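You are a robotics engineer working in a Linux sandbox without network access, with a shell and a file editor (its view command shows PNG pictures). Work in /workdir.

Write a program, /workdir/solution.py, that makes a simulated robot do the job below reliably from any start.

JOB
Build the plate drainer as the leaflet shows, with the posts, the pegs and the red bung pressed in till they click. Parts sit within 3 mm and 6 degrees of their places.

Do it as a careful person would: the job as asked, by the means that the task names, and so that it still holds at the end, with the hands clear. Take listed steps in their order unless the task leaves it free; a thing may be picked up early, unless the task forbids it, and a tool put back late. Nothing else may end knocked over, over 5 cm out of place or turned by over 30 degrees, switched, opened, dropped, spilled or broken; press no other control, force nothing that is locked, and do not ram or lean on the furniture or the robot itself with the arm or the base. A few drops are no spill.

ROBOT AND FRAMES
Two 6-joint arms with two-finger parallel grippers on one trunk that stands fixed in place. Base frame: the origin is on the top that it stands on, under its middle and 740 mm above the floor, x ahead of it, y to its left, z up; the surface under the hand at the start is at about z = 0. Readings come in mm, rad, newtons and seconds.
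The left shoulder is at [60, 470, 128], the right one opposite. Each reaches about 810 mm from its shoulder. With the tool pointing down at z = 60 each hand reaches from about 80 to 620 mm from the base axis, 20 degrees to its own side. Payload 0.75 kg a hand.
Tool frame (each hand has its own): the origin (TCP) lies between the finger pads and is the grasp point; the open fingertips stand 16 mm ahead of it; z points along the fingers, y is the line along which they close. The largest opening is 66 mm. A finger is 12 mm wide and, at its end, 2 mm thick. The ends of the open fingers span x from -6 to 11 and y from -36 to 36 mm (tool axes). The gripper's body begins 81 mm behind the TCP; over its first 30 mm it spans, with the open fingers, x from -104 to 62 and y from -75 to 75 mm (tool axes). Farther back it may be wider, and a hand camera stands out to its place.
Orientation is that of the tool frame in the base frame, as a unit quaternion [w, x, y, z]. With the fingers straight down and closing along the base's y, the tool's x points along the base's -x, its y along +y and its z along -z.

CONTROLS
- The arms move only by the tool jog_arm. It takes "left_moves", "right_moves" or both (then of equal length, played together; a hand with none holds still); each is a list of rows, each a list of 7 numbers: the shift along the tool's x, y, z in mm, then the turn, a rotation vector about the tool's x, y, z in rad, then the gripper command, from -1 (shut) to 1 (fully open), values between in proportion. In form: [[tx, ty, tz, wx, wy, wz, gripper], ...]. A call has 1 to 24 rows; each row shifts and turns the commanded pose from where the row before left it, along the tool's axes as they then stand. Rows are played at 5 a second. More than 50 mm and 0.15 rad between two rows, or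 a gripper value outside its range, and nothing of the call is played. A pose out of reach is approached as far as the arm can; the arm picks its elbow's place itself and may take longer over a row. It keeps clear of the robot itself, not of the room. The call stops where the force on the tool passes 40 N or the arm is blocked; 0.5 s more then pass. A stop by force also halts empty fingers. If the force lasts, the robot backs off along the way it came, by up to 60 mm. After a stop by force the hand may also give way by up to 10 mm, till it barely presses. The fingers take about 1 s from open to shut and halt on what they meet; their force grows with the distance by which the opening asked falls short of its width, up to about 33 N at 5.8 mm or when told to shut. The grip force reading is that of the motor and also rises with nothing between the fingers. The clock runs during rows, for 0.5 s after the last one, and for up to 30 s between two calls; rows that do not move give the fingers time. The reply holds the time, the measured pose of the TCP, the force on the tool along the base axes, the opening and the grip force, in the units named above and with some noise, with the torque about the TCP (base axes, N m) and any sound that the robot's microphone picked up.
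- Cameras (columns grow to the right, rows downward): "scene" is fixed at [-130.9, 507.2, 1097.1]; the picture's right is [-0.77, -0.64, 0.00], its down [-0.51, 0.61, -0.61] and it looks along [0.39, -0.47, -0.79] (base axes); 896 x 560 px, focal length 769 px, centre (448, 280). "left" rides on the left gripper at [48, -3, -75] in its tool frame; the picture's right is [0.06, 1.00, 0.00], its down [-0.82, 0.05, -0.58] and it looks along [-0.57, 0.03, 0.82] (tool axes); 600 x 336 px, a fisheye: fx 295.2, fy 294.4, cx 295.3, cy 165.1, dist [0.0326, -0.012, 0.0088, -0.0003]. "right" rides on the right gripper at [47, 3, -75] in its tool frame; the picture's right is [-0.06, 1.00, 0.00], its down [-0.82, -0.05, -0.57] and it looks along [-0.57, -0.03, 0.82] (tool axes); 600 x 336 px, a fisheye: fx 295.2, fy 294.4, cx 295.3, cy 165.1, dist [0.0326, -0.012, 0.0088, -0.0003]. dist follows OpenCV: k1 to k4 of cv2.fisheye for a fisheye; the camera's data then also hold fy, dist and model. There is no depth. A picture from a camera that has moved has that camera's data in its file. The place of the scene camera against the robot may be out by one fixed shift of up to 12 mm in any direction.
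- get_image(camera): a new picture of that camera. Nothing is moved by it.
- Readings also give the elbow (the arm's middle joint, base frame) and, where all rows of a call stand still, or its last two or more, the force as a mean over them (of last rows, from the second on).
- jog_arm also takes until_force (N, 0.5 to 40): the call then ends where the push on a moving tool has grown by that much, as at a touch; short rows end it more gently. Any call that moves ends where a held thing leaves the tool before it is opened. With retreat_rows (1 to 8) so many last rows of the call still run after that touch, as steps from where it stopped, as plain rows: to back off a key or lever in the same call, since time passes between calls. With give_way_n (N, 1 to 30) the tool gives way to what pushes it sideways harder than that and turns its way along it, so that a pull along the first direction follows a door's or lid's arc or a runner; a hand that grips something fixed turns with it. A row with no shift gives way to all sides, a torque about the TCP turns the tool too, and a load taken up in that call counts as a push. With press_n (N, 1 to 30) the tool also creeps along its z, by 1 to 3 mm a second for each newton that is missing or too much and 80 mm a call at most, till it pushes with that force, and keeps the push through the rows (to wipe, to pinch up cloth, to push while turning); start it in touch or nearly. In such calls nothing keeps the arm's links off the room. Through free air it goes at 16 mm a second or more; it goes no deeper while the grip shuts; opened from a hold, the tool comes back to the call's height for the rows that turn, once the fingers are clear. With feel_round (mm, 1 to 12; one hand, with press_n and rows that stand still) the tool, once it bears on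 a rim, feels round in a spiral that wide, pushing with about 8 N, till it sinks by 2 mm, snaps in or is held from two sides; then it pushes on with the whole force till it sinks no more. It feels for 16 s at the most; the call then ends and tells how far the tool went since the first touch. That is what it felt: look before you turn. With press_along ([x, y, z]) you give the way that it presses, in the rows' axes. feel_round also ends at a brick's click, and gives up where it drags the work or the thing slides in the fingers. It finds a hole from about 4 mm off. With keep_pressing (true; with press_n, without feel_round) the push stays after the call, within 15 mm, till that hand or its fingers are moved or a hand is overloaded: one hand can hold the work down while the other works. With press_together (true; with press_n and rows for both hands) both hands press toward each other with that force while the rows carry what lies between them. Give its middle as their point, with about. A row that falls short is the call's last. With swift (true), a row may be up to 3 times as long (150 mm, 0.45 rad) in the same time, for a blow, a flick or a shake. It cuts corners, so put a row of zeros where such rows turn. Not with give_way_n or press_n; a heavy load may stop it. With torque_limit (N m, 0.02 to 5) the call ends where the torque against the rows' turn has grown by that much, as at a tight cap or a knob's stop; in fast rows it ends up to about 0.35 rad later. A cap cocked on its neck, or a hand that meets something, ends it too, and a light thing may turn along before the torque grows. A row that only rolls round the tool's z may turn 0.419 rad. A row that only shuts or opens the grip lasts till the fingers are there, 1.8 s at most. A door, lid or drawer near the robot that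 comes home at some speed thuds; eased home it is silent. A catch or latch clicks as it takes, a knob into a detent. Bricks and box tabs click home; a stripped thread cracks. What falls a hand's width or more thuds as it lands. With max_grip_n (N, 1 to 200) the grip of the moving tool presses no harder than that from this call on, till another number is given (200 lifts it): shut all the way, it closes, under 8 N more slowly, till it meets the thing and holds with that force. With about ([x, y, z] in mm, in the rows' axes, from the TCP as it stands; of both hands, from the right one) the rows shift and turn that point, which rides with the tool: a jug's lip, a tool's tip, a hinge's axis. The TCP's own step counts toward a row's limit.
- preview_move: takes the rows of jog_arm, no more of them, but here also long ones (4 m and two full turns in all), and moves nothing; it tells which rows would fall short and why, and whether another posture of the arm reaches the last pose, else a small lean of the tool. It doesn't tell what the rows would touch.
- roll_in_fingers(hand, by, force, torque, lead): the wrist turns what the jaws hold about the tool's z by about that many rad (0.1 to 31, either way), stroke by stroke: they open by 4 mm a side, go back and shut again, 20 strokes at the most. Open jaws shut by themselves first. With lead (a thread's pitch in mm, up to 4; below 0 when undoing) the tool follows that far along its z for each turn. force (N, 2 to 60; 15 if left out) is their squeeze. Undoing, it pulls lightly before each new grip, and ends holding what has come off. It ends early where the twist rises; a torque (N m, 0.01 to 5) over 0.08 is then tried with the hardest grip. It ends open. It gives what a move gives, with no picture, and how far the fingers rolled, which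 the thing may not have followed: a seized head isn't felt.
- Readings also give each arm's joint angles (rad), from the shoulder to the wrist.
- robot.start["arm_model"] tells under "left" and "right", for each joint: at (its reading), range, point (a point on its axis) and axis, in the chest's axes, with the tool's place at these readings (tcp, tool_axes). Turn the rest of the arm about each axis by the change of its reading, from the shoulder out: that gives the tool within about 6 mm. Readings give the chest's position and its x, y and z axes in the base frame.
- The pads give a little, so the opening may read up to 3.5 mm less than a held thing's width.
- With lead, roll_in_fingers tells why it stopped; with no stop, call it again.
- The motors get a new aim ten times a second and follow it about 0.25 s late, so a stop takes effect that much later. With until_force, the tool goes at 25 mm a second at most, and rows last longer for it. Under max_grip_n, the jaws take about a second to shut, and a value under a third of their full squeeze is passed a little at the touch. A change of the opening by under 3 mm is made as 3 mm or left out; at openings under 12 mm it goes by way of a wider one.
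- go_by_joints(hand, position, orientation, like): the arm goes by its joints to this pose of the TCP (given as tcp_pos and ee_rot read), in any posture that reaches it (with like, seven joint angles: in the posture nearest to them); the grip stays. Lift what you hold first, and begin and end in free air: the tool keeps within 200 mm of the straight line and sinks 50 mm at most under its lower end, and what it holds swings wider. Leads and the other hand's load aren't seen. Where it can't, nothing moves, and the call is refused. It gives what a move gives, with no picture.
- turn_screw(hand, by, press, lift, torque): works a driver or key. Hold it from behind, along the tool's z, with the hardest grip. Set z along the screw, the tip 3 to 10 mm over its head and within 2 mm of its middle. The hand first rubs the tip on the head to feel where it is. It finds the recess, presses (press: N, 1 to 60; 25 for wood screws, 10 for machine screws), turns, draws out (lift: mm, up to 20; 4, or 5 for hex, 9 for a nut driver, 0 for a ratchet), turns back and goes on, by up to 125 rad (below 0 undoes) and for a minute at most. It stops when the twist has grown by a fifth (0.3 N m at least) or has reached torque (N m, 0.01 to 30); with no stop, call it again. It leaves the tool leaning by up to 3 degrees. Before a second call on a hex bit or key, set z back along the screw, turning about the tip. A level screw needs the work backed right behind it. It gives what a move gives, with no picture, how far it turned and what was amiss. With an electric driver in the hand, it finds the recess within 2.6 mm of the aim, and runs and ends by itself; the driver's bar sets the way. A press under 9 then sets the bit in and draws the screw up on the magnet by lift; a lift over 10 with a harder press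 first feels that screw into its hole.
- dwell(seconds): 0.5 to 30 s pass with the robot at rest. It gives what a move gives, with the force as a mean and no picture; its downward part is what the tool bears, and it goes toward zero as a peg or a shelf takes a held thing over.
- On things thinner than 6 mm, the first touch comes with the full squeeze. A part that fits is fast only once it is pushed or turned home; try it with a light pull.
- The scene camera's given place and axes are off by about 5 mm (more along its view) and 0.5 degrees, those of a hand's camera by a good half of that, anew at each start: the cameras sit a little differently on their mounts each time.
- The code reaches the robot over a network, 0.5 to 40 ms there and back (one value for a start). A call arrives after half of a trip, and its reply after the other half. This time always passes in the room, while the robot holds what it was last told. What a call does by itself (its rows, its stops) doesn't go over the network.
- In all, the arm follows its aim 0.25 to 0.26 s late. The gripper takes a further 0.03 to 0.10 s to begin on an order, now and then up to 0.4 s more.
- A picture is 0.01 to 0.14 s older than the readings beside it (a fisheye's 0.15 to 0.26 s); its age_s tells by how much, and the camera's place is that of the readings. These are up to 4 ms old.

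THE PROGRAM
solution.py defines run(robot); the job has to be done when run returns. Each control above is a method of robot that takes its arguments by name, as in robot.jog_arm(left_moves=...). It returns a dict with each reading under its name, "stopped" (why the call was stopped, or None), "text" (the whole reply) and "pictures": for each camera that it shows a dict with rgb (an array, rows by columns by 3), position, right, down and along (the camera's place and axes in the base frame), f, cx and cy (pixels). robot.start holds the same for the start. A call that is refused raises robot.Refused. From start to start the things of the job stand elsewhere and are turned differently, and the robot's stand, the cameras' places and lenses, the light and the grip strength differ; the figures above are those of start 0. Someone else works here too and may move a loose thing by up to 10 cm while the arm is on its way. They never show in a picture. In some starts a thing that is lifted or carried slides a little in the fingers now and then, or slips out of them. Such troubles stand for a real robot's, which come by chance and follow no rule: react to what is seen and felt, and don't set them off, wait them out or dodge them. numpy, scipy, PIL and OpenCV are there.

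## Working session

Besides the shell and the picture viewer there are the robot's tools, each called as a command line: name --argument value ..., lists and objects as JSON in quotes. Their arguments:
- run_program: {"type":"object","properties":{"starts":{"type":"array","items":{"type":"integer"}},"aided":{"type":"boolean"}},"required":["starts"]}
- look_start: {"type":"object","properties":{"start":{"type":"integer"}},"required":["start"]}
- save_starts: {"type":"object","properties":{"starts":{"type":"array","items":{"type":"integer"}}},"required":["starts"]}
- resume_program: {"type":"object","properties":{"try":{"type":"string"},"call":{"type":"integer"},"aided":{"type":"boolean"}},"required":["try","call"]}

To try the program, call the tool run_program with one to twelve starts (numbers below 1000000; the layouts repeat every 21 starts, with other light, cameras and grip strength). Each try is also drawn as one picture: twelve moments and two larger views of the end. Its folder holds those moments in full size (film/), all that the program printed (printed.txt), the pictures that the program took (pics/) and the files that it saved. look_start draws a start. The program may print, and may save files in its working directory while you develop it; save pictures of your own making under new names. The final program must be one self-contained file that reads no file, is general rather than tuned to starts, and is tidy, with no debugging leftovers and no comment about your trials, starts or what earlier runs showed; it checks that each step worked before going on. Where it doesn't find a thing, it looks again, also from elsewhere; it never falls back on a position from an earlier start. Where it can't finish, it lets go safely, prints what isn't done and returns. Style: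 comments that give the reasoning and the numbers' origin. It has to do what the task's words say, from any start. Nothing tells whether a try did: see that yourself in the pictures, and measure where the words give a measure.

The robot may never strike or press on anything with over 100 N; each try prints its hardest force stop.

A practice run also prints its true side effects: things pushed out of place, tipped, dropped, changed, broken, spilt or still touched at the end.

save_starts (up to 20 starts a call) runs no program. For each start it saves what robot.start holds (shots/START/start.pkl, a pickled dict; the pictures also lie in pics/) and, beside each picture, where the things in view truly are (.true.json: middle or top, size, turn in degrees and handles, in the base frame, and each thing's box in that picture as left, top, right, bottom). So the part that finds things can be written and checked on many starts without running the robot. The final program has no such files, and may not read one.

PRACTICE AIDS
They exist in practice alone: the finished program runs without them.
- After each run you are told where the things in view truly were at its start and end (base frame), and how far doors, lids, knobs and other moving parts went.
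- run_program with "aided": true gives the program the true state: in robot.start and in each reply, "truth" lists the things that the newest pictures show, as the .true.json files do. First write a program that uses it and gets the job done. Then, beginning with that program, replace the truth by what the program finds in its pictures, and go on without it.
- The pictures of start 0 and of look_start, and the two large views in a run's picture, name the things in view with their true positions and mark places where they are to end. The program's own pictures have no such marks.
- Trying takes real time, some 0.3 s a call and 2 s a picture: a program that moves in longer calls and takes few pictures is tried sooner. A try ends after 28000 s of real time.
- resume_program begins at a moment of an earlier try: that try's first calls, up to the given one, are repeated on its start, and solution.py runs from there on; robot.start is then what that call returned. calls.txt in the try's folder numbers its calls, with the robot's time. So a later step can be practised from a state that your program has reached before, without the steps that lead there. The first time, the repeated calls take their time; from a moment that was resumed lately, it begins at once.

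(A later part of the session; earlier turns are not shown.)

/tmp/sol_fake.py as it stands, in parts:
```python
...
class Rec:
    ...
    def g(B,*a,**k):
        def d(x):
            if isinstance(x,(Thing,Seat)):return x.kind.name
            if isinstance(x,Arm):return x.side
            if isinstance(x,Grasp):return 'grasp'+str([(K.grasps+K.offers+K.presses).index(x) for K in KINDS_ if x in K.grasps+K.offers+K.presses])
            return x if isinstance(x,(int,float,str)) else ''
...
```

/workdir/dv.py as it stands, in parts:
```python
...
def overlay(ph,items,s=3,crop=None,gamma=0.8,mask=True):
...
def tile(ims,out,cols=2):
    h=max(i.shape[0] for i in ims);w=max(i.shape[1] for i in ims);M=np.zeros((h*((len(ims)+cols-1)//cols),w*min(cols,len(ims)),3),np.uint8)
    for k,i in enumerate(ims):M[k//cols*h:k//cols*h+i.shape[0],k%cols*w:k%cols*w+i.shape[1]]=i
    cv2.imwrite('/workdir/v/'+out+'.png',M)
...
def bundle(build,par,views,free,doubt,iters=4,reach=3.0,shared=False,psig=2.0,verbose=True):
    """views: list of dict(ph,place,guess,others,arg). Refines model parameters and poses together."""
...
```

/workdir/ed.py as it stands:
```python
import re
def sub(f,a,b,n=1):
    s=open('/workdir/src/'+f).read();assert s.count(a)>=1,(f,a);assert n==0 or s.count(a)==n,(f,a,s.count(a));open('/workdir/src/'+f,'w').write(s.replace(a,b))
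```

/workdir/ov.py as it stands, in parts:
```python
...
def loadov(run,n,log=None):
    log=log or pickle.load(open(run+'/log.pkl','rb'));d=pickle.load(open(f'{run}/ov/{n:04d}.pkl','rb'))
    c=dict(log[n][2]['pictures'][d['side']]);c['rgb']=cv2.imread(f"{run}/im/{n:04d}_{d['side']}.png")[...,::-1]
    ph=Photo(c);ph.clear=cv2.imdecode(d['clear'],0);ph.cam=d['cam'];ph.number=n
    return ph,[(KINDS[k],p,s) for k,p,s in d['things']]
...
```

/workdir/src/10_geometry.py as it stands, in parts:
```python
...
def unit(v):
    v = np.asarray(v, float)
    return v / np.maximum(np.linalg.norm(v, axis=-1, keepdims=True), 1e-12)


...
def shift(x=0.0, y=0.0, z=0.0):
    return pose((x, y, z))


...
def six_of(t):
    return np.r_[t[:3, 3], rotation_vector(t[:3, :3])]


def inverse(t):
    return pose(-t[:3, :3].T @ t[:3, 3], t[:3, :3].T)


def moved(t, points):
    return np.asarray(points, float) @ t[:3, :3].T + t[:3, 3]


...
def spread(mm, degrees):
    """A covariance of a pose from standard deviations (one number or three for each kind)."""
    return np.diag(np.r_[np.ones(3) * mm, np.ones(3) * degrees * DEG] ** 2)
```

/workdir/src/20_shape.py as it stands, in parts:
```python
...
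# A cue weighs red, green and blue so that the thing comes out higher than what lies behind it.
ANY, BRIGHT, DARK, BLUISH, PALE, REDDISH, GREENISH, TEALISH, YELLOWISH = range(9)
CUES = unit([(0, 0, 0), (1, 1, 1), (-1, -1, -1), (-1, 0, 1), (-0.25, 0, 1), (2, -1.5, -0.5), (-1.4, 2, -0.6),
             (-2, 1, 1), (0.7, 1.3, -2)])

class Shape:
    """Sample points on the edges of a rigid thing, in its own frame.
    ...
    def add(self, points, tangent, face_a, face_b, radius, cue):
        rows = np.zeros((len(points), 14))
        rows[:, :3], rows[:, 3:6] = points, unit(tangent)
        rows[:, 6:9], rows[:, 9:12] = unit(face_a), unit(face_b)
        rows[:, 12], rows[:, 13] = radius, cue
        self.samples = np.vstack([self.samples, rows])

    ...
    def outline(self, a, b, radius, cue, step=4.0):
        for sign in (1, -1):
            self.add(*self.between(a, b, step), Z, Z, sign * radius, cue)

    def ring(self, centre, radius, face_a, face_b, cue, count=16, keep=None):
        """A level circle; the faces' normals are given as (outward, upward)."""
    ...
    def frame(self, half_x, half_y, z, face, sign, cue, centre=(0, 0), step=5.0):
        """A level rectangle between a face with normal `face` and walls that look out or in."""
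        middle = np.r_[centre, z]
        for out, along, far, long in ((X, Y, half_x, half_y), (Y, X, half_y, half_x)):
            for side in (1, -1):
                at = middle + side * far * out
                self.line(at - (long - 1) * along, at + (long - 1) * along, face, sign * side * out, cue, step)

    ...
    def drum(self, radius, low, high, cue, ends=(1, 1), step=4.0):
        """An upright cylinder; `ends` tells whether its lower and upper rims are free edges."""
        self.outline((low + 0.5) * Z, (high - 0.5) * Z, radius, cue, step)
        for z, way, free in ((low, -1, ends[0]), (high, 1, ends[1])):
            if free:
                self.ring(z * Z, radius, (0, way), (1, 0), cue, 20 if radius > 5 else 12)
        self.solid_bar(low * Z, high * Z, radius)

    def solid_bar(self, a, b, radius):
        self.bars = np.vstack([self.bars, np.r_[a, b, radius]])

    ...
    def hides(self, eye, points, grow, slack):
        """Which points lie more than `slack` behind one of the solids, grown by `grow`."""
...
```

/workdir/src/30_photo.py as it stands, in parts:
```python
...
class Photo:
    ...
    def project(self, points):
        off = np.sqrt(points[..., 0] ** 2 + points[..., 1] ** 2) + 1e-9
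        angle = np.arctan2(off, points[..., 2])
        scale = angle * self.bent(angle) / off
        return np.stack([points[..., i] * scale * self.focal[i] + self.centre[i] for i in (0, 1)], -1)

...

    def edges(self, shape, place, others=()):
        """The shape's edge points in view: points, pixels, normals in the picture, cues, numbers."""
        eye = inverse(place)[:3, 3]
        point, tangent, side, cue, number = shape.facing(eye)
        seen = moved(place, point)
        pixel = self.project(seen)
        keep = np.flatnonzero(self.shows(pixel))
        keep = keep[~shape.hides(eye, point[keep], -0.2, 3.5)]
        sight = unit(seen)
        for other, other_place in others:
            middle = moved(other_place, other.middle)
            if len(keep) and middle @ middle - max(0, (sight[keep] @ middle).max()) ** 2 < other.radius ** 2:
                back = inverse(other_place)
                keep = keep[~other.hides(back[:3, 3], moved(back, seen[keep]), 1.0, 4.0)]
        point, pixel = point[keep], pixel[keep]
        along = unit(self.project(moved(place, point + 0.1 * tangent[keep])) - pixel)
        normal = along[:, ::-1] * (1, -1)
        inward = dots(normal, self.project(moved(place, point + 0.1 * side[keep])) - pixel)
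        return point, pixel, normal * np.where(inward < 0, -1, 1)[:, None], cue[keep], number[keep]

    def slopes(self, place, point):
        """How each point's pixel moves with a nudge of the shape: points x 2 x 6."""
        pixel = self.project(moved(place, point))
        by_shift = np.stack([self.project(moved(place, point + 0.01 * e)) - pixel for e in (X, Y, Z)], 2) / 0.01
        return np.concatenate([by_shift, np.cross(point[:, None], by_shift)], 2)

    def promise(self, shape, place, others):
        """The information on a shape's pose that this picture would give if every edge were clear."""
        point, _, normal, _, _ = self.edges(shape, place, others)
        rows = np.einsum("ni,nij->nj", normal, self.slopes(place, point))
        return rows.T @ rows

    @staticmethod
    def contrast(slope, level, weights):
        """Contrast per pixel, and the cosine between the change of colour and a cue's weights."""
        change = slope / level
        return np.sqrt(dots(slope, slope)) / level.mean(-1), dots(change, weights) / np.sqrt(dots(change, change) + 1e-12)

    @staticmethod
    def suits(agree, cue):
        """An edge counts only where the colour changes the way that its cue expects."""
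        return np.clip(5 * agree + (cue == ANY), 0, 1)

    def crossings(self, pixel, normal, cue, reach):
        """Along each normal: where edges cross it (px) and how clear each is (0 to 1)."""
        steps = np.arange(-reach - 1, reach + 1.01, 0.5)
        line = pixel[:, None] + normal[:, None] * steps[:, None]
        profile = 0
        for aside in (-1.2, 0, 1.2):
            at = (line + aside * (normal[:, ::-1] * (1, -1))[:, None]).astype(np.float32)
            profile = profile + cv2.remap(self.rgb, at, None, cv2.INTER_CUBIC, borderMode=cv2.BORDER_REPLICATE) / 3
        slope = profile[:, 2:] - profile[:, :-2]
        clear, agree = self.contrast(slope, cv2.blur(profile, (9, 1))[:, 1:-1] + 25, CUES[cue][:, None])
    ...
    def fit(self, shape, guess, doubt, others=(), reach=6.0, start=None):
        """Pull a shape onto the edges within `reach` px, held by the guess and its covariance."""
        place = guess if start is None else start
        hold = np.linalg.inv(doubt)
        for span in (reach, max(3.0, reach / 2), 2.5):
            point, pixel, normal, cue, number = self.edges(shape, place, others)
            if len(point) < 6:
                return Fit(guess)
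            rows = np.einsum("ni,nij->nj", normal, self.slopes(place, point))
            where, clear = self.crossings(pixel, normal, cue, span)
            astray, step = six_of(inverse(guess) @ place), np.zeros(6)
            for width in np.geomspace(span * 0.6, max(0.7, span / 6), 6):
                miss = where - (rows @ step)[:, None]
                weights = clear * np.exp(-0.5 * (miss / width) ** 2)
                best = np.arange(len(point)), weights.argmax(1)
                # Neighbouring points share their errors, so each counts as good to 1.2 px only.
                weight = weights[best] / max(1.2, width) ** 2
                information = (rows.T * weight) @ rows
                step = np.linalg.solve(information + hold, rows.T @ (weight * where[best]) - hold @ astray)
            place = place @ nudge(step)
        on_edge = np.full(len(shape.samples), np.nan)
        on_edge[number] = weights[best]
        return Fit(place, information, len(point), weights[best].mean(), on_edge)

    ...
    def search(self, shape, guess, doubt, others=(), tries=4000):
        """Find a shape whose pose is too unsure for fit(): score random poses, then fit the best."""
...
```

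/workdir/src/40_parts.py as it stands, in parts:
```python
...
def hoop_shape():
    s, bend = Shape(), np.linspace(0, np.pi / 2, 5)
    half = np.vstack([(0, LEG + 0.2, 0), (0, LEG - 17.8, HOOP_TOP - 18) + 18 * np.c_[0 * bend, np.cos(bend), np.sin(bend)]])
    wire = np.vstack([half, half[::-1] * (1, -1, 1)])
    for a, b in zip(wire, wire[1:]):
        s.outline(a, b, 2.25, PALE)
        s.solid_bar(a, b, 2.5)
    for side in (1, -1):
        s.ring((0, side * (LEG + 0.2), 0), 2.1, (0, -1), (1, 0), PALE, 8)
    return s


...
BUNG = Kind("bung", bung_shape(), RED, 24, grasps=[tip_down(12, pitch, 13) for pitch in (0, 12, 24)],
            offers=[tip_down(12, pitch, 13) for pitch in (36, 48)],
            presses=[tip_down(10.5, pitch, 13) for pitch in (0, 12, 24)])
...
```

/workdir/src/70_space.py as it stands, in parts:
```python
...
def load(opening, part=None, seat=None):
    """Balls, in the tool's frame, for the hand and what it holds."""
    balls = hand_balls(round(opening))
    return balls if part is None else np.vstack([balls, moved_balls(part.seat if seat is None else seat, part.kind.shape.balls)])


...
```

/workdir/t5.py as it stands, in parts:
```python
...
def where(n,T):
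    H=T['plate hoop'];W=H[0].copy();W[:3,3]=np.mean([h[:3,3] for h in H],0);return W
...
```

```bash
cd /workdir; (python3 t10.py runs/012_start{25,27,30,31,32} > /tmp/a1.txt &  python3 t10.py runs/012_start{35,36,37,39} > /tmp/a2.txt; wait); cat /tmp/a1.txt /tmp/a2.txt; grep -n "bung" runs/013_start65/trace.txt | head -30 | cut -c1-140; grep -h " hoop n=" runs/013_start66/trace.txt | head -60 | cut -c1-100
```

```text
25 22s room 743,-584,-0 | leaflet 537,516,1 | leaflet 543,-170,0
27 28s base 9,-19,-1 | room 754,-581,1 | leaflet 536,-178,2 | leaflet 543,514,0
30 29s base 6,-3,-0 | room 749,-581,0 | leaflet 544,-179,0 | leaflet 541,517,0
31 29s room 743,-589,-0 | leaflet 545,514,-0 | leaflet 544,-180,-0
32 23s base -2,-5,-0 | room 745,-584,-0 | leaflet 541,516,0 | leaflet 517,-205,1 | short MISSING -1144,-290,-12
35 27s base -5,-9,-1 | room 755,-581,1 | leaflet 539,516,0 | leaflet 544,-170,0
36 25s room 740,-587,-1 | leaflet 548,513,-0 | leaflet 544,-181,-0
37 22s base 2,-11,0 | room 746,-585,-0 | leaflet 547,515,-0 | leaflet 545,-171,-0
39 25s base -0,-5,-0 | room 750,-683,0 | leaflet 544,415,-0 | leaflet 523,-250,-3
77:> find bung  #23 t=28.5 cpu=95
78:   [3] r bung n=58 s=0.63 [-0.4  1.5  0. ] [0.  0.  2.4] 
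79:   [5] r bung n=0 s=0.00 [0. 0. 0.] [0. 0. 0.] REJECTED
80:   [7] r bung n=0 s=0.00 [0. 0. 0.] [0. 0. 0.] REJECTED
81:   [9] r bung n=0 s=0.00 [0. 0. 0.] [0. 0. 0.] REJECTED
82:   [11] r bung n=58 s=0.48 [-0.6  0.3 -0. ] [0.  0.  1.9] REJECTED
83:   [14] l bung n=62 s=0.63 [-1.8  0.1  0.6] [0.1 0.1 0.5] 
84:   [16] l bung n=0 s=0.00 [0. 0. 0.] [0. 0. 0.] REJECTED
85:   [18] l bung n=0 s=0.00 [0. 0. 0.] [0. 0. 0.] REJECTED
86:   [20] l bung n=0 s=0.00 [0. 0. 0.] [0. 0. 0.] REJECTED
150:> confirm bung #48 t=77.5 cpu=167
151:   [49] r bung n=57 s=0.64 [-0.1 -1.5 -0.1] [-0.1  0.  -2.5] 
165:> install bung #61 t=110.7 cpu=169
166:> pick right bung grasp[0]  #61 t=110.7 cpu=171
167:> reach_for right bung grasp[0]  #62 t=117.8 cpu=171
168:   [64] r bung n=57 s=0.42 [ 0.3 -1.1  0. ] [-0.  -0.   3.3] REJECTED
169:   [64] r bung n=57 s=0.43 [ 0.3 -1.1  0.1] [ 0.  -0.  -3.1] REJECTED
170:!  reach_for the bung is not where it was seen
171:!  pick the bung is not where it was seen
173:> hunt bung #65 t=125.6 cpu=173
174:> find bung  #67 t=130.7 cpu=173
176:> confirm bung  #67 t=130.7 cpu=174
177:   [68] r bung n=56 s=0.68 [-0.3 -0.6  0.1] [-0.   0.   1.8] 
179:> pick right bung grasp[0]  #69 t=136.4 cpu=177
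180:> reach_for right bung grasp[0]  #69 t=136.4 cpu=177
181:   [71] r bung n=56 s=0.42 [-0.4 -0.3  0.1] [-0.   0.  -4.3] REJECTED
182:   [71] r bung n=58 s=0.42 [-0.4 -0.4  0.1] [-0.   0.  -1.7] REJECTED
183:!  reach_for the bung is not where it was seen
184:!  pick the bung is not where it was seen
186:> hunt bung #72 t=148.1 cpu=179
   [145] r hoop n=100 s=0.43 [-0.  -0.1 -0.1] [-0.  -0.  -0.1] REJECTED
   [154] l hoop n=129 s=0.54 [1.1 0.9 2.7] [ 0.  -0.5 -0.3] 
   [155] r hoop n=51 s=0.34 [-0.4 -1.1 -0.3] [-0.2  0.2 -0.3] REJECTED
   [157] l hoop n=129 s=0.51 [-0.2 -0.2  0. ] [-0.1 -0.1  0. ] 
   [158] r hoop n=55 s=0.36 [-0.2 -0.1  0.1] [ 0.1 -0.1 -0.1] REJECTED
   [168] l hoop n=129 s=0.51 [-0.8 -0.7 -0.5] [-0.3  0.1 -0. ] 
   [169] r hoop n=55 s=0.33 [ 0.1 -0.5  0. ] [ 0.2 -0.2 -0.1] REJECTED
   [171] l hoop n=129 s=0.51 [-0.3 -0.2  0.5] [-0.1 -0.   0.1] 
   [172] r hoop n=56 s=0.41 [0.  0.1 0.3] [ 0.1 -0.1 -0.1] 
   [187] l hoop n=98 s=0.57 [ 2.6 -0.4 -0.5] [-0.1 -1.4 -0.4] 
   [188] r hoop n=56 s=0.52 [-0.2 -0.6 -0.1] [-0.2  0.4 -0.3] 
   [191] l hoop n=110 s=0.63 [-0.1  0.4 -0.2] [-0.1 -0.  -0.2] 
   [192] r hoop n=106 s=0.50 [-0.3 -0.1 -0.2] [ 0.   0.1 -0.1] 
   [196] r hoop n=100 s=0.39 [-0.1  0.   0. ] [-0.1  0.  -0.1] REJECTED
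   [206] l hoop n=124 s=0.47 [-1.3 -4.1 -2.2] [-3.2 -0.6  1.2] REJECTED
   [206] l hoop n=125 s=0.49 [-1.5 -4.6 -2.3] [-3.5 -0.8  1. ] REJECTED
   [209] l hoop n=128 s=0.56 [-0.6 -6.3 -2.1] [-3.9 -1.2  1.1] 
   [210] r hoop n=86 s=0.35 [-0.3 -0.6  0.2] [-0.1  0.  -0.1] REJECTED
   [212] l hoop n=128 s=0.59 [-0.7  0.2 -0.3] [-0.   0.1 -0.1] 
   [213] r hoop n=86 s=0.35 [-0.4 -0.8  0. ] [-0.2  0.1 -0. ] REJECTED
   [224] l hoop n=93 s=0.60 [ 1.   0.5 -0.1] [ 0.6 -0.5 -0.5] 
   [225] r hoop n=72 s=0.41 [0.1 0.  0.4] [ 0.1 -0.3 -0.1] 
   [228] l hoop n=102 s=0.68 [-0.2  0.5  0.3] [ 0.1 -0.2 -0.3] 
   [229] r hoop n=104 s=0.45 [ 0.1 -0.4 -0.3] [ 0.   0.1 -0. ] REJECTED
   [233] r hoop n=102 s=0.41 [-0.1 -0.   0.1] [-0.  -0.  -0.2] REJECTED
   [244] l hoop n=119 s=0.53 [-1.1  2.3  1.8] [ 0.6  0.8 -0.7] 
   [245] r hoop n=80 s=0.39 [-1.2 -2.4 -0.2] [-0.8  0.3 -0. ] REJECTED
   [247] l hoop n=120 s=0.50 [-0.6 -0.3 -0.2] [-0.5  0.3  0.2] REJECTED
   [247] l hoop n=120 s=0.50 [-1.7 -2.4 -0.3] [-1.   0.6 -0.1] 
   [248] r hoop n=78 s=0.39 [-0.1 -0.4  0.2] [ 0.2 -0.2  0.1] REJECTED
   [260] l hoop n=83 s=0.52 [2.1 1.4 0.2] [ 0.9 -1.  -0.6] 
   [261] r hoop n=69 s=0.41 [-0.  -0.9 -0.3] [-0.2  0.2 -0.2] 
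   [264] l hoop n=100 s=0.60 [-0.3  0.4 -0.3] [-0.2  0.4 -0.2] 
   [265] r hoop n=101 s=0.39 [ 0.1 -0.1  0.1] [ 0.1 -0.  -0.1] REJECTED
   [269] r hoop n=92 s=0.43 [ 0.1 -0.2  0.1] [-0.   0.  -0.1] REJECTED
   [279] l hoop n=123 s=0.54 [ 1.5  1.8 -0.1] [ 0.3 -1.5 -0.6] 
   [280] r hoop n=84 s=0.22 [-1.  -0.6  0.3] [-0.1  0.1 -0.1] REJECTED
   [282] l hoop n=124 s=0.54 [0.4 0.7 0.2] [ 0.3 -0.4 -0.2] 
   [283] r hoop n=84 s=0.19 [-0.6 -0.1  0.3] [-0.1  0.1 -0.1] REJECTED
   [294] l hoop n=84 s=0.60 [-0.3 -0.4 -0.1] [-0.   0.2  0.4] 
   [295] r hoop n=72 s=0.29 [ 0.2 -0.4 -0. ] [ 0.2 -0.1 -0.3] REJECTED
   [298] l hoop n=97 s=0.53 [-0.6  0.4  0.3] [-0.1 -0.3  0.5] 
   [299] r hoop n=100 s=0.43 [ 0.5 -0.3 -0.6] [ 0.   0.1 -0.1] REJECTED
   [303] r hoop n=95 s=0.59 [ 0.2 -0.2  0. ] [0.  0.1 0.1] 
   [312] l hoop n=121 s=0.64 [-0.5  0.  -0.1] [-1.1  0.6 -0.7] 
   [313] r hoop n=83 s=0.35 [-0.9 -2.4 -0.1] [-0.5  0.2 -0.2] REJECTED
   [315] l hoop n=122 s=0.64 [-0.4 -1.1 -0.2] [-1.   0.4  0. ] 
   [316] r hoop n=83 s=0.34 [-0.6 -2.  -0.1] [-0.1 -0.  -0.2] REJECTED
   [328] l hoop n=94 s=0.61 [0.9 0.5 0.2] [ 0.  -0.8  0.4] 
   [329] r hoop n=72 s=0.30 [-0.4 -1.   0.2] [ 0.4 -0.1 -0.1] REJECTED
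   [332] l hoop n=110 s=0.62 [-0.2  0.2  0.5] [ 0.3 -0.4  0.5] 
   [333] r hoop n=95 s=0.33 [-0.2 -0.   0.7] [ 0.  -0.2 -0.1] REJECTED
   [337] r hoop n=94 s=0.58 [ 0.2 -0.2  0.1] [0.1 0.1 0. ] 
   [348] l hoop n=120 s=0.55 [-2.9  1.7  0.9] [-0.6  1.6 -0.5] 
   [349] r hoop n=81 s=0.21 [-0.8 -0.3  0.4] [-0.  0. -0.] REJECTED
   [351] l hoop n=123 s=0.56 [-0.3 -0.5 -0.2] [-0.2  0.1  0.1] 
   [352] r hoop n=81 s=0.17 [-0.2  0.3  0.6] [ 0.2 -0.1 -0. ] REJECTED
   [363] l hoop n=122 s=0.52 [ 1.3  0.3 -0.1] [ 0.4 -0.6 -0.9] 
   [364] r hoop n=83 s=0.36 [-0.7 -2.9 -0.4] [-0.6  0.3 -0.3] REJECTED
   [366] l hoop n=122 s=0.53 [ 0.  -0.6  0. ] [-0.2  0.  -0.1] 
```

```bash
cd /workdir; python3 ov.py w=900 d=0 runs/013_start66 154 155 279 280 runs/013_start69 $(grep -h " hoop n=" runs/013_start69/trace.txt | grep " l hoop" | sed -n 20p | sed 's/.*\[\([0-9]*\)\] l.*/\1 /' | awk '{print $1, $1+1}')
```

```text
(no output)
```

View /workdir/v/a.png

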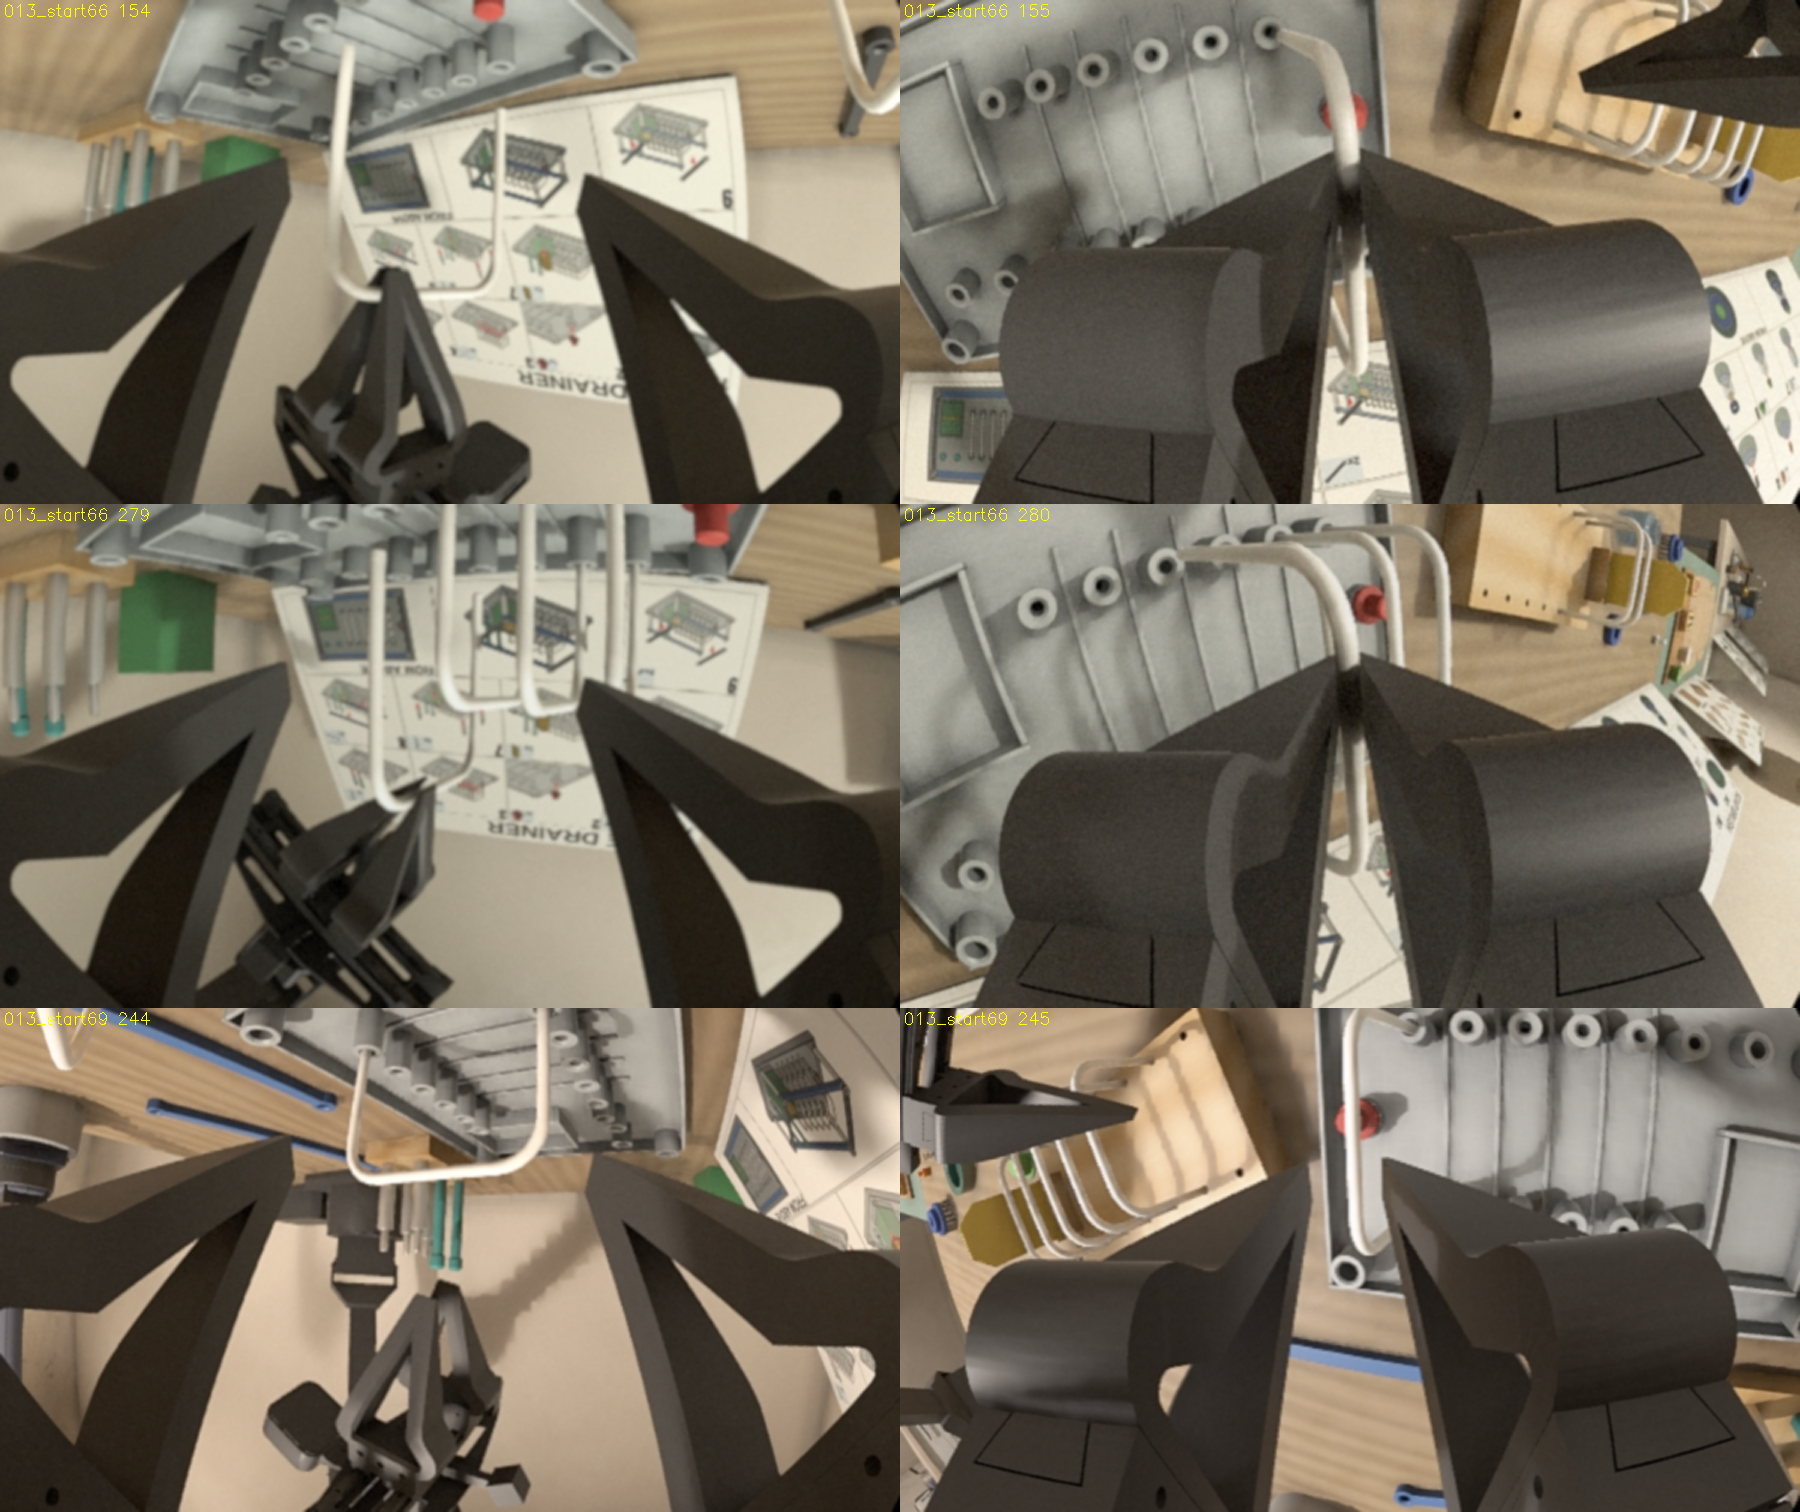

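```bash
cd /workdir; cat > t12.py <<'EOF'
from ov import *
import re
def cases(kind,runs):
    for run in runs:
        log=pickle.load(open(run+'/log.pkl','rb'));seen=set()
        for l in open(run+'/trace.txt'):
            m=re.match(r'\s+\[(\d+)\] (.) '+kind+r' n=(\d+) s=([\d.]+)',l)
            if m and int(m[3])>20 and m[1] not in seen:
                seen.add(m[1]);ph,T=loadov(run,int(m[1]),log)
                me=[t for t in T if t[0].name==kind and t[2]]
                if len(me)!=1:continue
                back=inverse(ph.cam);yield run,ph,m[2],back@me[0][1],[(k.shape,back@p) for k,p,s in T if p is not me[0][1]],me[0][1]
if __name__=='__main__':
  rng=np.random.default_rng(0);R={}
  for run,ph,side,pl,oth,w in cases('hoop',['runs/013_start66','runs/013_start69','runs/013_start70']):
    if w[1,3]>-20:continue
    off=pl@shift(*rng.choice([-9,9],2),0)
    for cue in (PALE,BRIGHT,ANY):
        sh=hoop_shape();sh.samples[:,13]=cue
        f=ph.fit(sh,pl,spread(1,1),oth,3);g=ph.search(sh,off,spread(2,2),oth)
        R.setdefault((run[-2:],side,cue),[]).append((f.support,g.support if np.linalg.norm(six_of(inverse(pl)@g.place)[:3])>4 else np.nan))
  for k,v in R.items():v=np.array(v);print(k,len(v),np.percentile(v[:,0],[5,25,50]),'chance',np.nanpercentile(v[:,1],[50,90,100]))
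EOF
python3 t12.py
```

```text
('66', 'l', 4) 31 [0.46 0.49 0.53] chance [0.5  0.62 0.67]
('66', 'l', 1) 31 [0.45 0.49 0.53] chance [0.5  0.62 0.67]
('66', 'l', 0) 31 [0.49 0.51 0.55] chance [0.54 0.64 0.68]
('66', 'r', 4) 30 [0.19 0.24 0.37] chance [0.24 0.39 0.44]
('66', 'r', 1) 30 [0.19 0.25 0.38] chance [0.24 0.39 0.45]
('66', 'r', 0) 30 [0.29 0.38 0.55] chance [0.35 0.55 0.57]
('69', 'l', 4) 40 [0.5  0.52 0.56] chance [0.51 0.62 0.73]
('69', 'l', 1) 40 [0.5  0.52 0.56] chance [0.51 0.62 0.73]
('69', 'l', 0) 40 [0.55 0.59 0.62] chance [0.59 0.68 0.79]
('69', 'r', 4) 41 [0.16 0.22 0.31] chance [0.23 0.43 0.46]
('69', 'r', 1) 41 [0.17 0.23 0.31] chance [0.23 0.43 0.46]
('69', 'r', 0) 41 [0.33 0.37 0.48] chance [0.35 0.6  0.66]
('70', 'l', 4) 24 [0.55 0.6  0.63] chance [0.61 0.72 0.75]
('70', 'l', 1) 24 [0.56 0.6  0.62] chance [0.62 0.72 0.76]
('70', 'l', 0) 24 [0.61 0.63 0.64] chance [0.67 0.73 0.77]
('70', 'r', 4) 24 [0.3  0.34 0.39] chance [0.21 0.38 0.44]
('70', 'r', 1) 24 [0.31 0.33 0.4 ] chance [0.22 0.37 0.43]
('70', 'r', 0) 24 [0.52 0.55 0.58] chance [0.34 0.58 0.62]
```

```bash
cd /workdir; cat > t13.py <<'EOF'
from t12 import *
ims=[];V=[]
for run,ph,side,pl,oth,w in cases('hoop',['runs/013_start66','runs/013_start69','runs/013_start70']):
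    if w[1,3]>-20:continue
    sh=hoop_shape();sh.samples[:,13]=ANY
    f=ph.fit(sh,pl,spread(1,1),oth,3);V.append(dict(ph=ph,place=f.place,guess=f.place,others=oth,side=side))
    if (run[-2:],ph.number) in(('66',154),('66',280),('69',244),('66',279)):
        c=ph.project(moved(pl,sh.middle));x=int(np.clip(c[0]-110,0,380));y=int(np.clip(c[1]-90,0,156))
        ims.append(overlay(ph,[(sh,f.place,f.on_edge)]+oth[:0],4,(x,y,x+220,y+180),.75,False))
tile(ims,'a',2)
def build(p):
    s, bend = Shape(), np.linspace(0, np.pi / 2, 5);R=p['R'];L=p['L'];T=p['T']
    half = np.vstack([(0, L, 0), (0, L-R, T - R) + R * np.c_[0 * bend, np.cos(bend), np.sin(bend)]])
    wire = np.vstack([half, half[::-1] * (1, -1, 1)])
    for a, b in zip(wire, wire[1:]):
        s.outline(a, b, p['r'], ANY,4.1);s.solid_bar(a, b, 2.5)
    for side in (1, -1):s.ring((0, side * L, 0), 2.1, (0, -1), (1, 0), ANY, 8)
    return s
for side in 'lr':bundle(build,dict(R=18,L=45.2,T=93,r=2.25),[v for v in V if v['side']==side],['R','T','r'],spread(1,1))
EOF
python3 t13.py
```

```text
support 0.76 rms 0.61 R=17.33(0.07) T=93.00(0.07) r=2.19(0.01)
support 0.70 rms 0.68 R=18.21(0.09) T=92.98(0.12) r=2.39(0.01)
```

View /workdir/v/a.png

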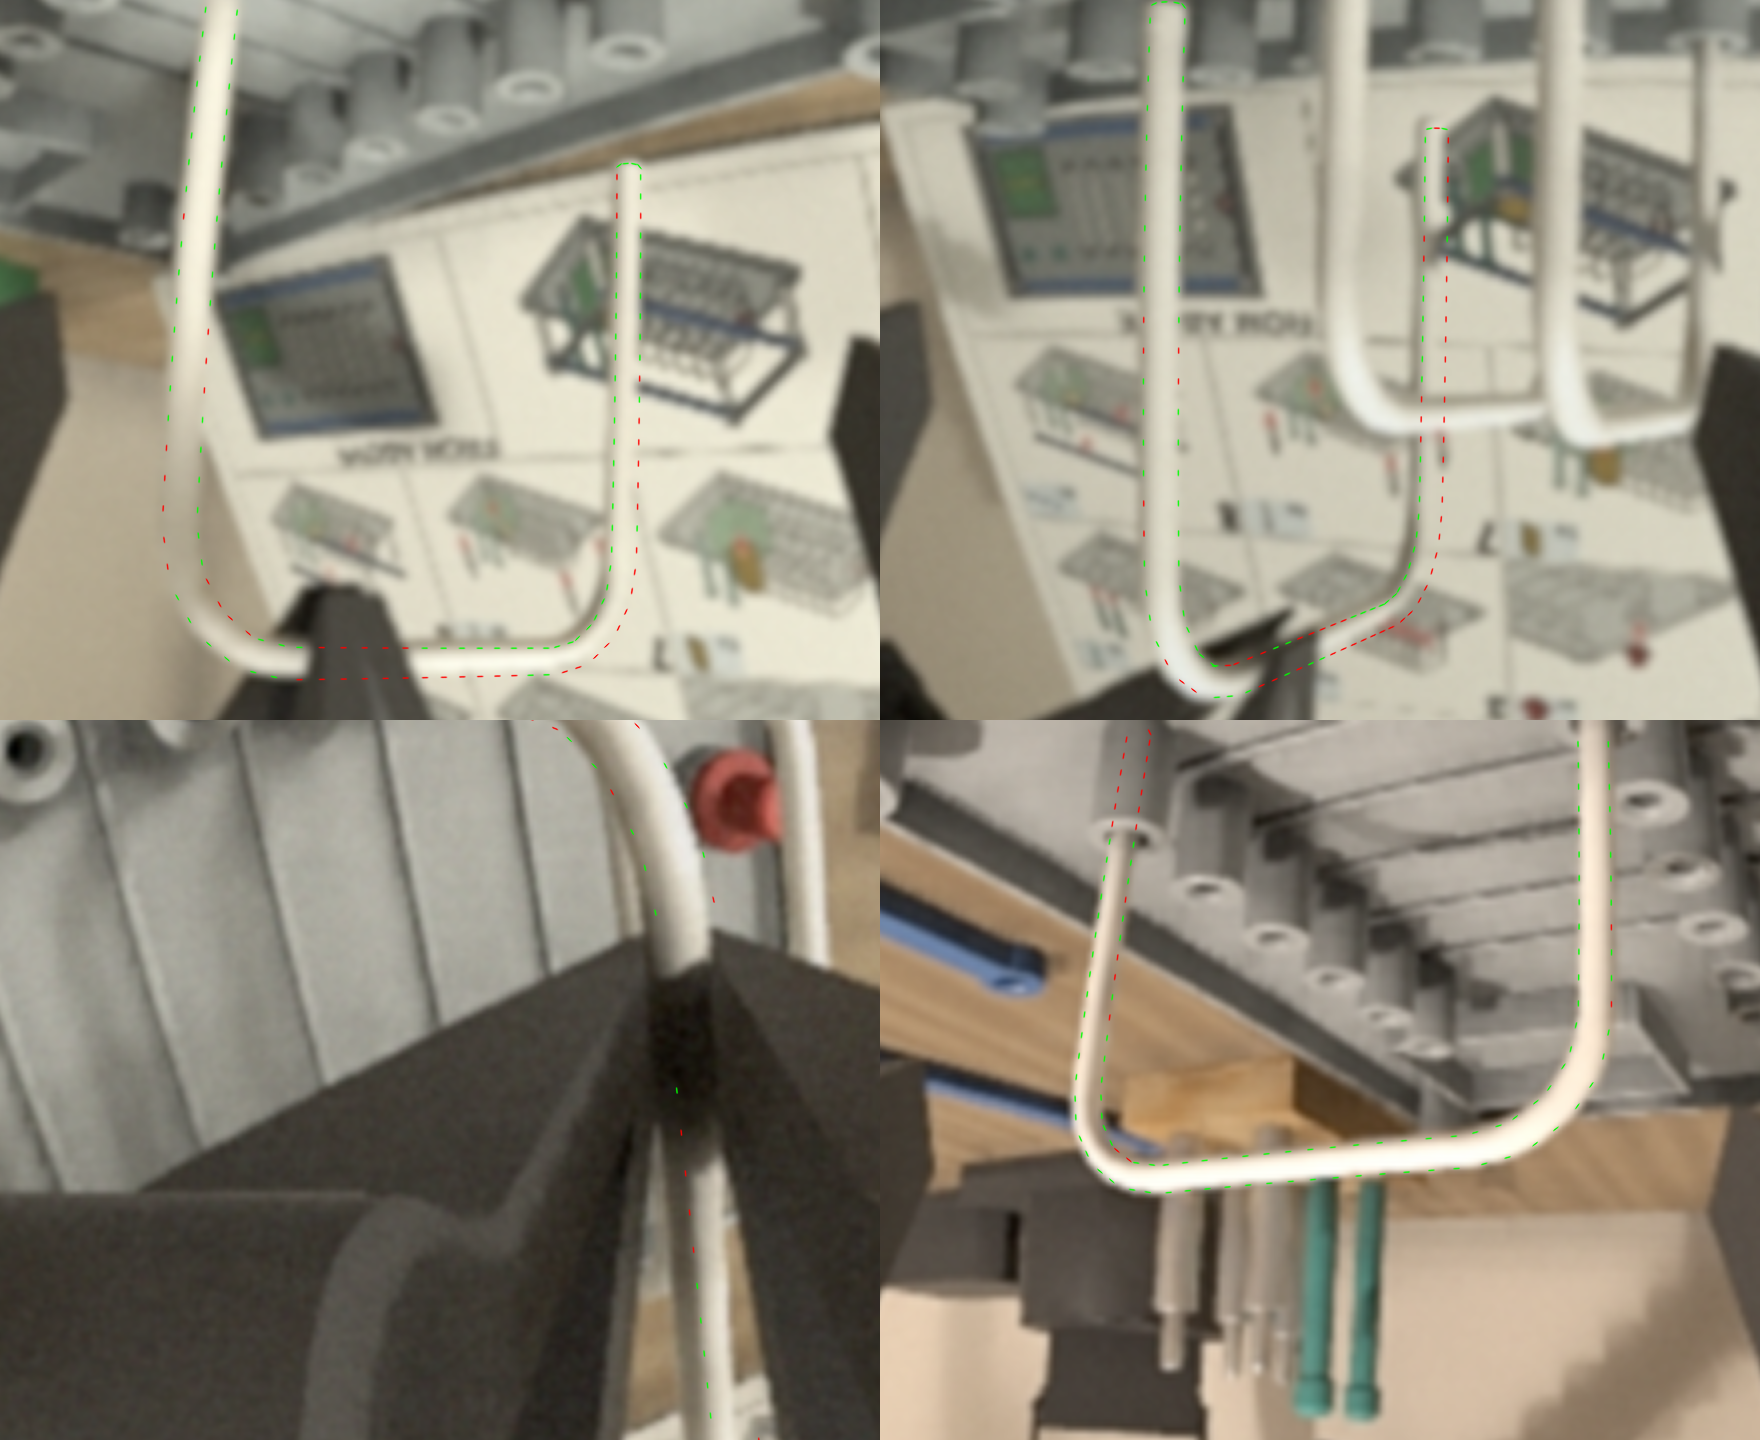

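```bash
cd /workdir; cat > e.py <<'EOF'
from ed import sub
sub('30_photo.py','''        keep = keep[~shape.hides(eye, point[keep], -0.2, 3.5)]
        sight = unit(seen)
        for other, other_place in others:
            middle = moved(other_place, other.middle)
            if len(keep) and middle @ middle - max(0, (sight[keep] @ middle).max()) ** 2 < other.radius ** 2:
                back = inverse(other_place)
                keep = keep[~other.hides(back[:3, 3], moved(back, seen[keep]), 1.0, 4.0)]
''','''        keep = keep[~shape.hides(eye, point[keep], -0.2, 3.5)]
        keep = keep[~self.hidden(seen[keep], others)]
''')
sub('30_photo.py','''    def edges(self, shape, place, others=()):''','''    @staticmethod
    def hidden(points, others):
        """Which points lie behind one of some (shape, pose) pairs, all in the camera's frame."""
        hidden, sight = np.zeros(len(points), bool), unit(points)
        for other, place in others:
            middle = moved(place, other.middle)
            near = middle @ middle - np.maximum(sight @ middle, 0) ** 2 < (other.radius + 1) ** 2
            if near.any():
                back = inverse(place)
                hidden[near] |= other.hides(back[:3, 3], moved(back, points[near]), 1.0, 4.0)
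        return hidden

    def edges(self, shape, place, others=()):''')
sub('30_photo.py','''    def promise(self, shape, place, others):
        """The information on a shape's pose that this picture would give if every edge were clear."""
        point, _, normal, _, _ = self.edges(shape, place, others)
        rows = np.einsum("ni,nij->nj", normal, self.slopes(place, point))
        return rows.T @ rows
''','''    def promise(self, shape, place, others, alike):
        """The information on a shape's pose to be hoped for; edges before things coloured `alike` give little."""
        point, _, normal, _, _ = self.edges(shape, place, others)
        rows = np.einsum("ni,nij->nj", normal, self.slopes(place, point))
        return (rows.T * np.where(self.hidden(5 * moved(place, point), alike), 0.1, 1)) @ rows
''')
sub('30_photo.py','''            for width in np.geomspace(span * 0.6, max(0.7, span / 6), 6):
                miss = where - (rows @ step)[:, None]
                weights = clear * np.exp(-0.5 * (miss / width) ** 2)
                best = np.arange(len(point)), weights.argmax(1)
                # Neighbouring points share their errors, so each counts as good to 1.2 px only.
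                weight = weights[best] / max(1.2, width) ** 2
''','''            # Shade on a rounded edge shifts it by some 0.3 mm, which from close by is a pixel or more.
            shade = 0.3 * self.focal[0] / np.linalg.norm(moved(place, point), axis=1)
            for width in np.geomspace(span * 0.6, max(0.6, span / 6), 6):
                miss = where - (rows @ step)[:, None]
                weights = clear * np.exp(-0.5 * (miss / np.hypot(width, shade)[:, None]) ** 2)
                best = np.arange(len(point)), weights.argmax(1)
                # Neighbouring points share their errors, so each counts as good to 1.1 px only.
                weight = weights[best] / (max(1.1, width) ** 2 + 2 * shade ** 2)
''')
sub('40_parts.py','s.outline(a, b, 2.25, PALE)','s.outline(a, b, 2.3, ANY)')
sub('40_parts.py','(0, -1), (1, 0), PALE, 8)','(0, -1), (1, 0), ANY, 8)')
sub('20_shape.py','ANY, BRIGHT, DARK, BLUISH, PALE, REDDISH, GREENISH, TEALISH, YELLOWISH = range(9)','ANY, BRIGHT, DARK, BLUISH, REDDISH, GREENISH, TEALISH, YELLOWISH = range(8)')
sub('20_shape.py','''(-1, 0, 1), (-0.25, 0, 1), (2, -1.5, -0.5), (-1.4, 2, -0.6),
             (-2, 1, 1), (0.7, 1.3, -2)])''','''(-1, 0, 1), (2, -1.5, -0.5), (-1.4, 2, -0.6), (-2, 1, 1),
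             (0.7, 1.3, -2)])''')
EOF
python3 e.py; cat > t13.py <<'EOF'
from t12 import *
ims=[];V=[]
for run,ph,side,pl,oth,w in cases('bung',['runs/013_start65','runs/013_start66','runs/013_start67','runs/013_start69','runs/013_start70']):
    if np.linalg.norm(pl[:3,3])>260 or (run[-2:]=='65' and ph.number>72):continue
    V.append(dict(ph=ph,place=pl,guess=pl,others=oth,side=side))
def build(p):
    s = Shape()
    s.drum(p['rp'], 0, p['z0'], REDDISH, (1, 0), 2.01)
    s.drum(p['rf'], p['z0'], p['z1'], REDDISH, (1, 1), 1.5)
    s.drum(p['rk'], p['z1'], p['z2'], REDDISH, (0, 1), 2.01)
    return s
p=bundle(build,dict(rp=6.9,z0=6.8,rf=11,z1=10,rk=6.5,z2=24.5),V,['rp','z0','rf','z1','rk','z2'],spread(1,1))
for v in V[:20]:
    ph=v['ph'];sh=build(p);f=ph.fit(sh,v['place'],spread(1,1),v['others'],3);g=ph.fit(BUNG.shape,v['place'],spread(1,1),v['others'],3)
    c=ph.project(moved(f.place,sh.middle));x=int(np.clip(c[0]-45,0,510));y=int(np.clip(c[1]-45,0,246))
    im=overlay(ph,[(sh,f.place,f.on_edge)],4,(x,y,x+90,y+90),.75,False).copy();cv2.putText(im,f'{f.support:.2f} {g.support:.2f}',(3,16),0,.55,(0,255,255),1);ims.append(im)
tile(ims,'a',5)
EOF
python3 t13.py
```

```text
support 0.62 rms 0.53 rp=6.72(0.12) z0=6.70(0.16) rf=11.02(0.04) z1=9.96(0.14) rk=6.52(0.03) z2=23.32(0.17)
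```

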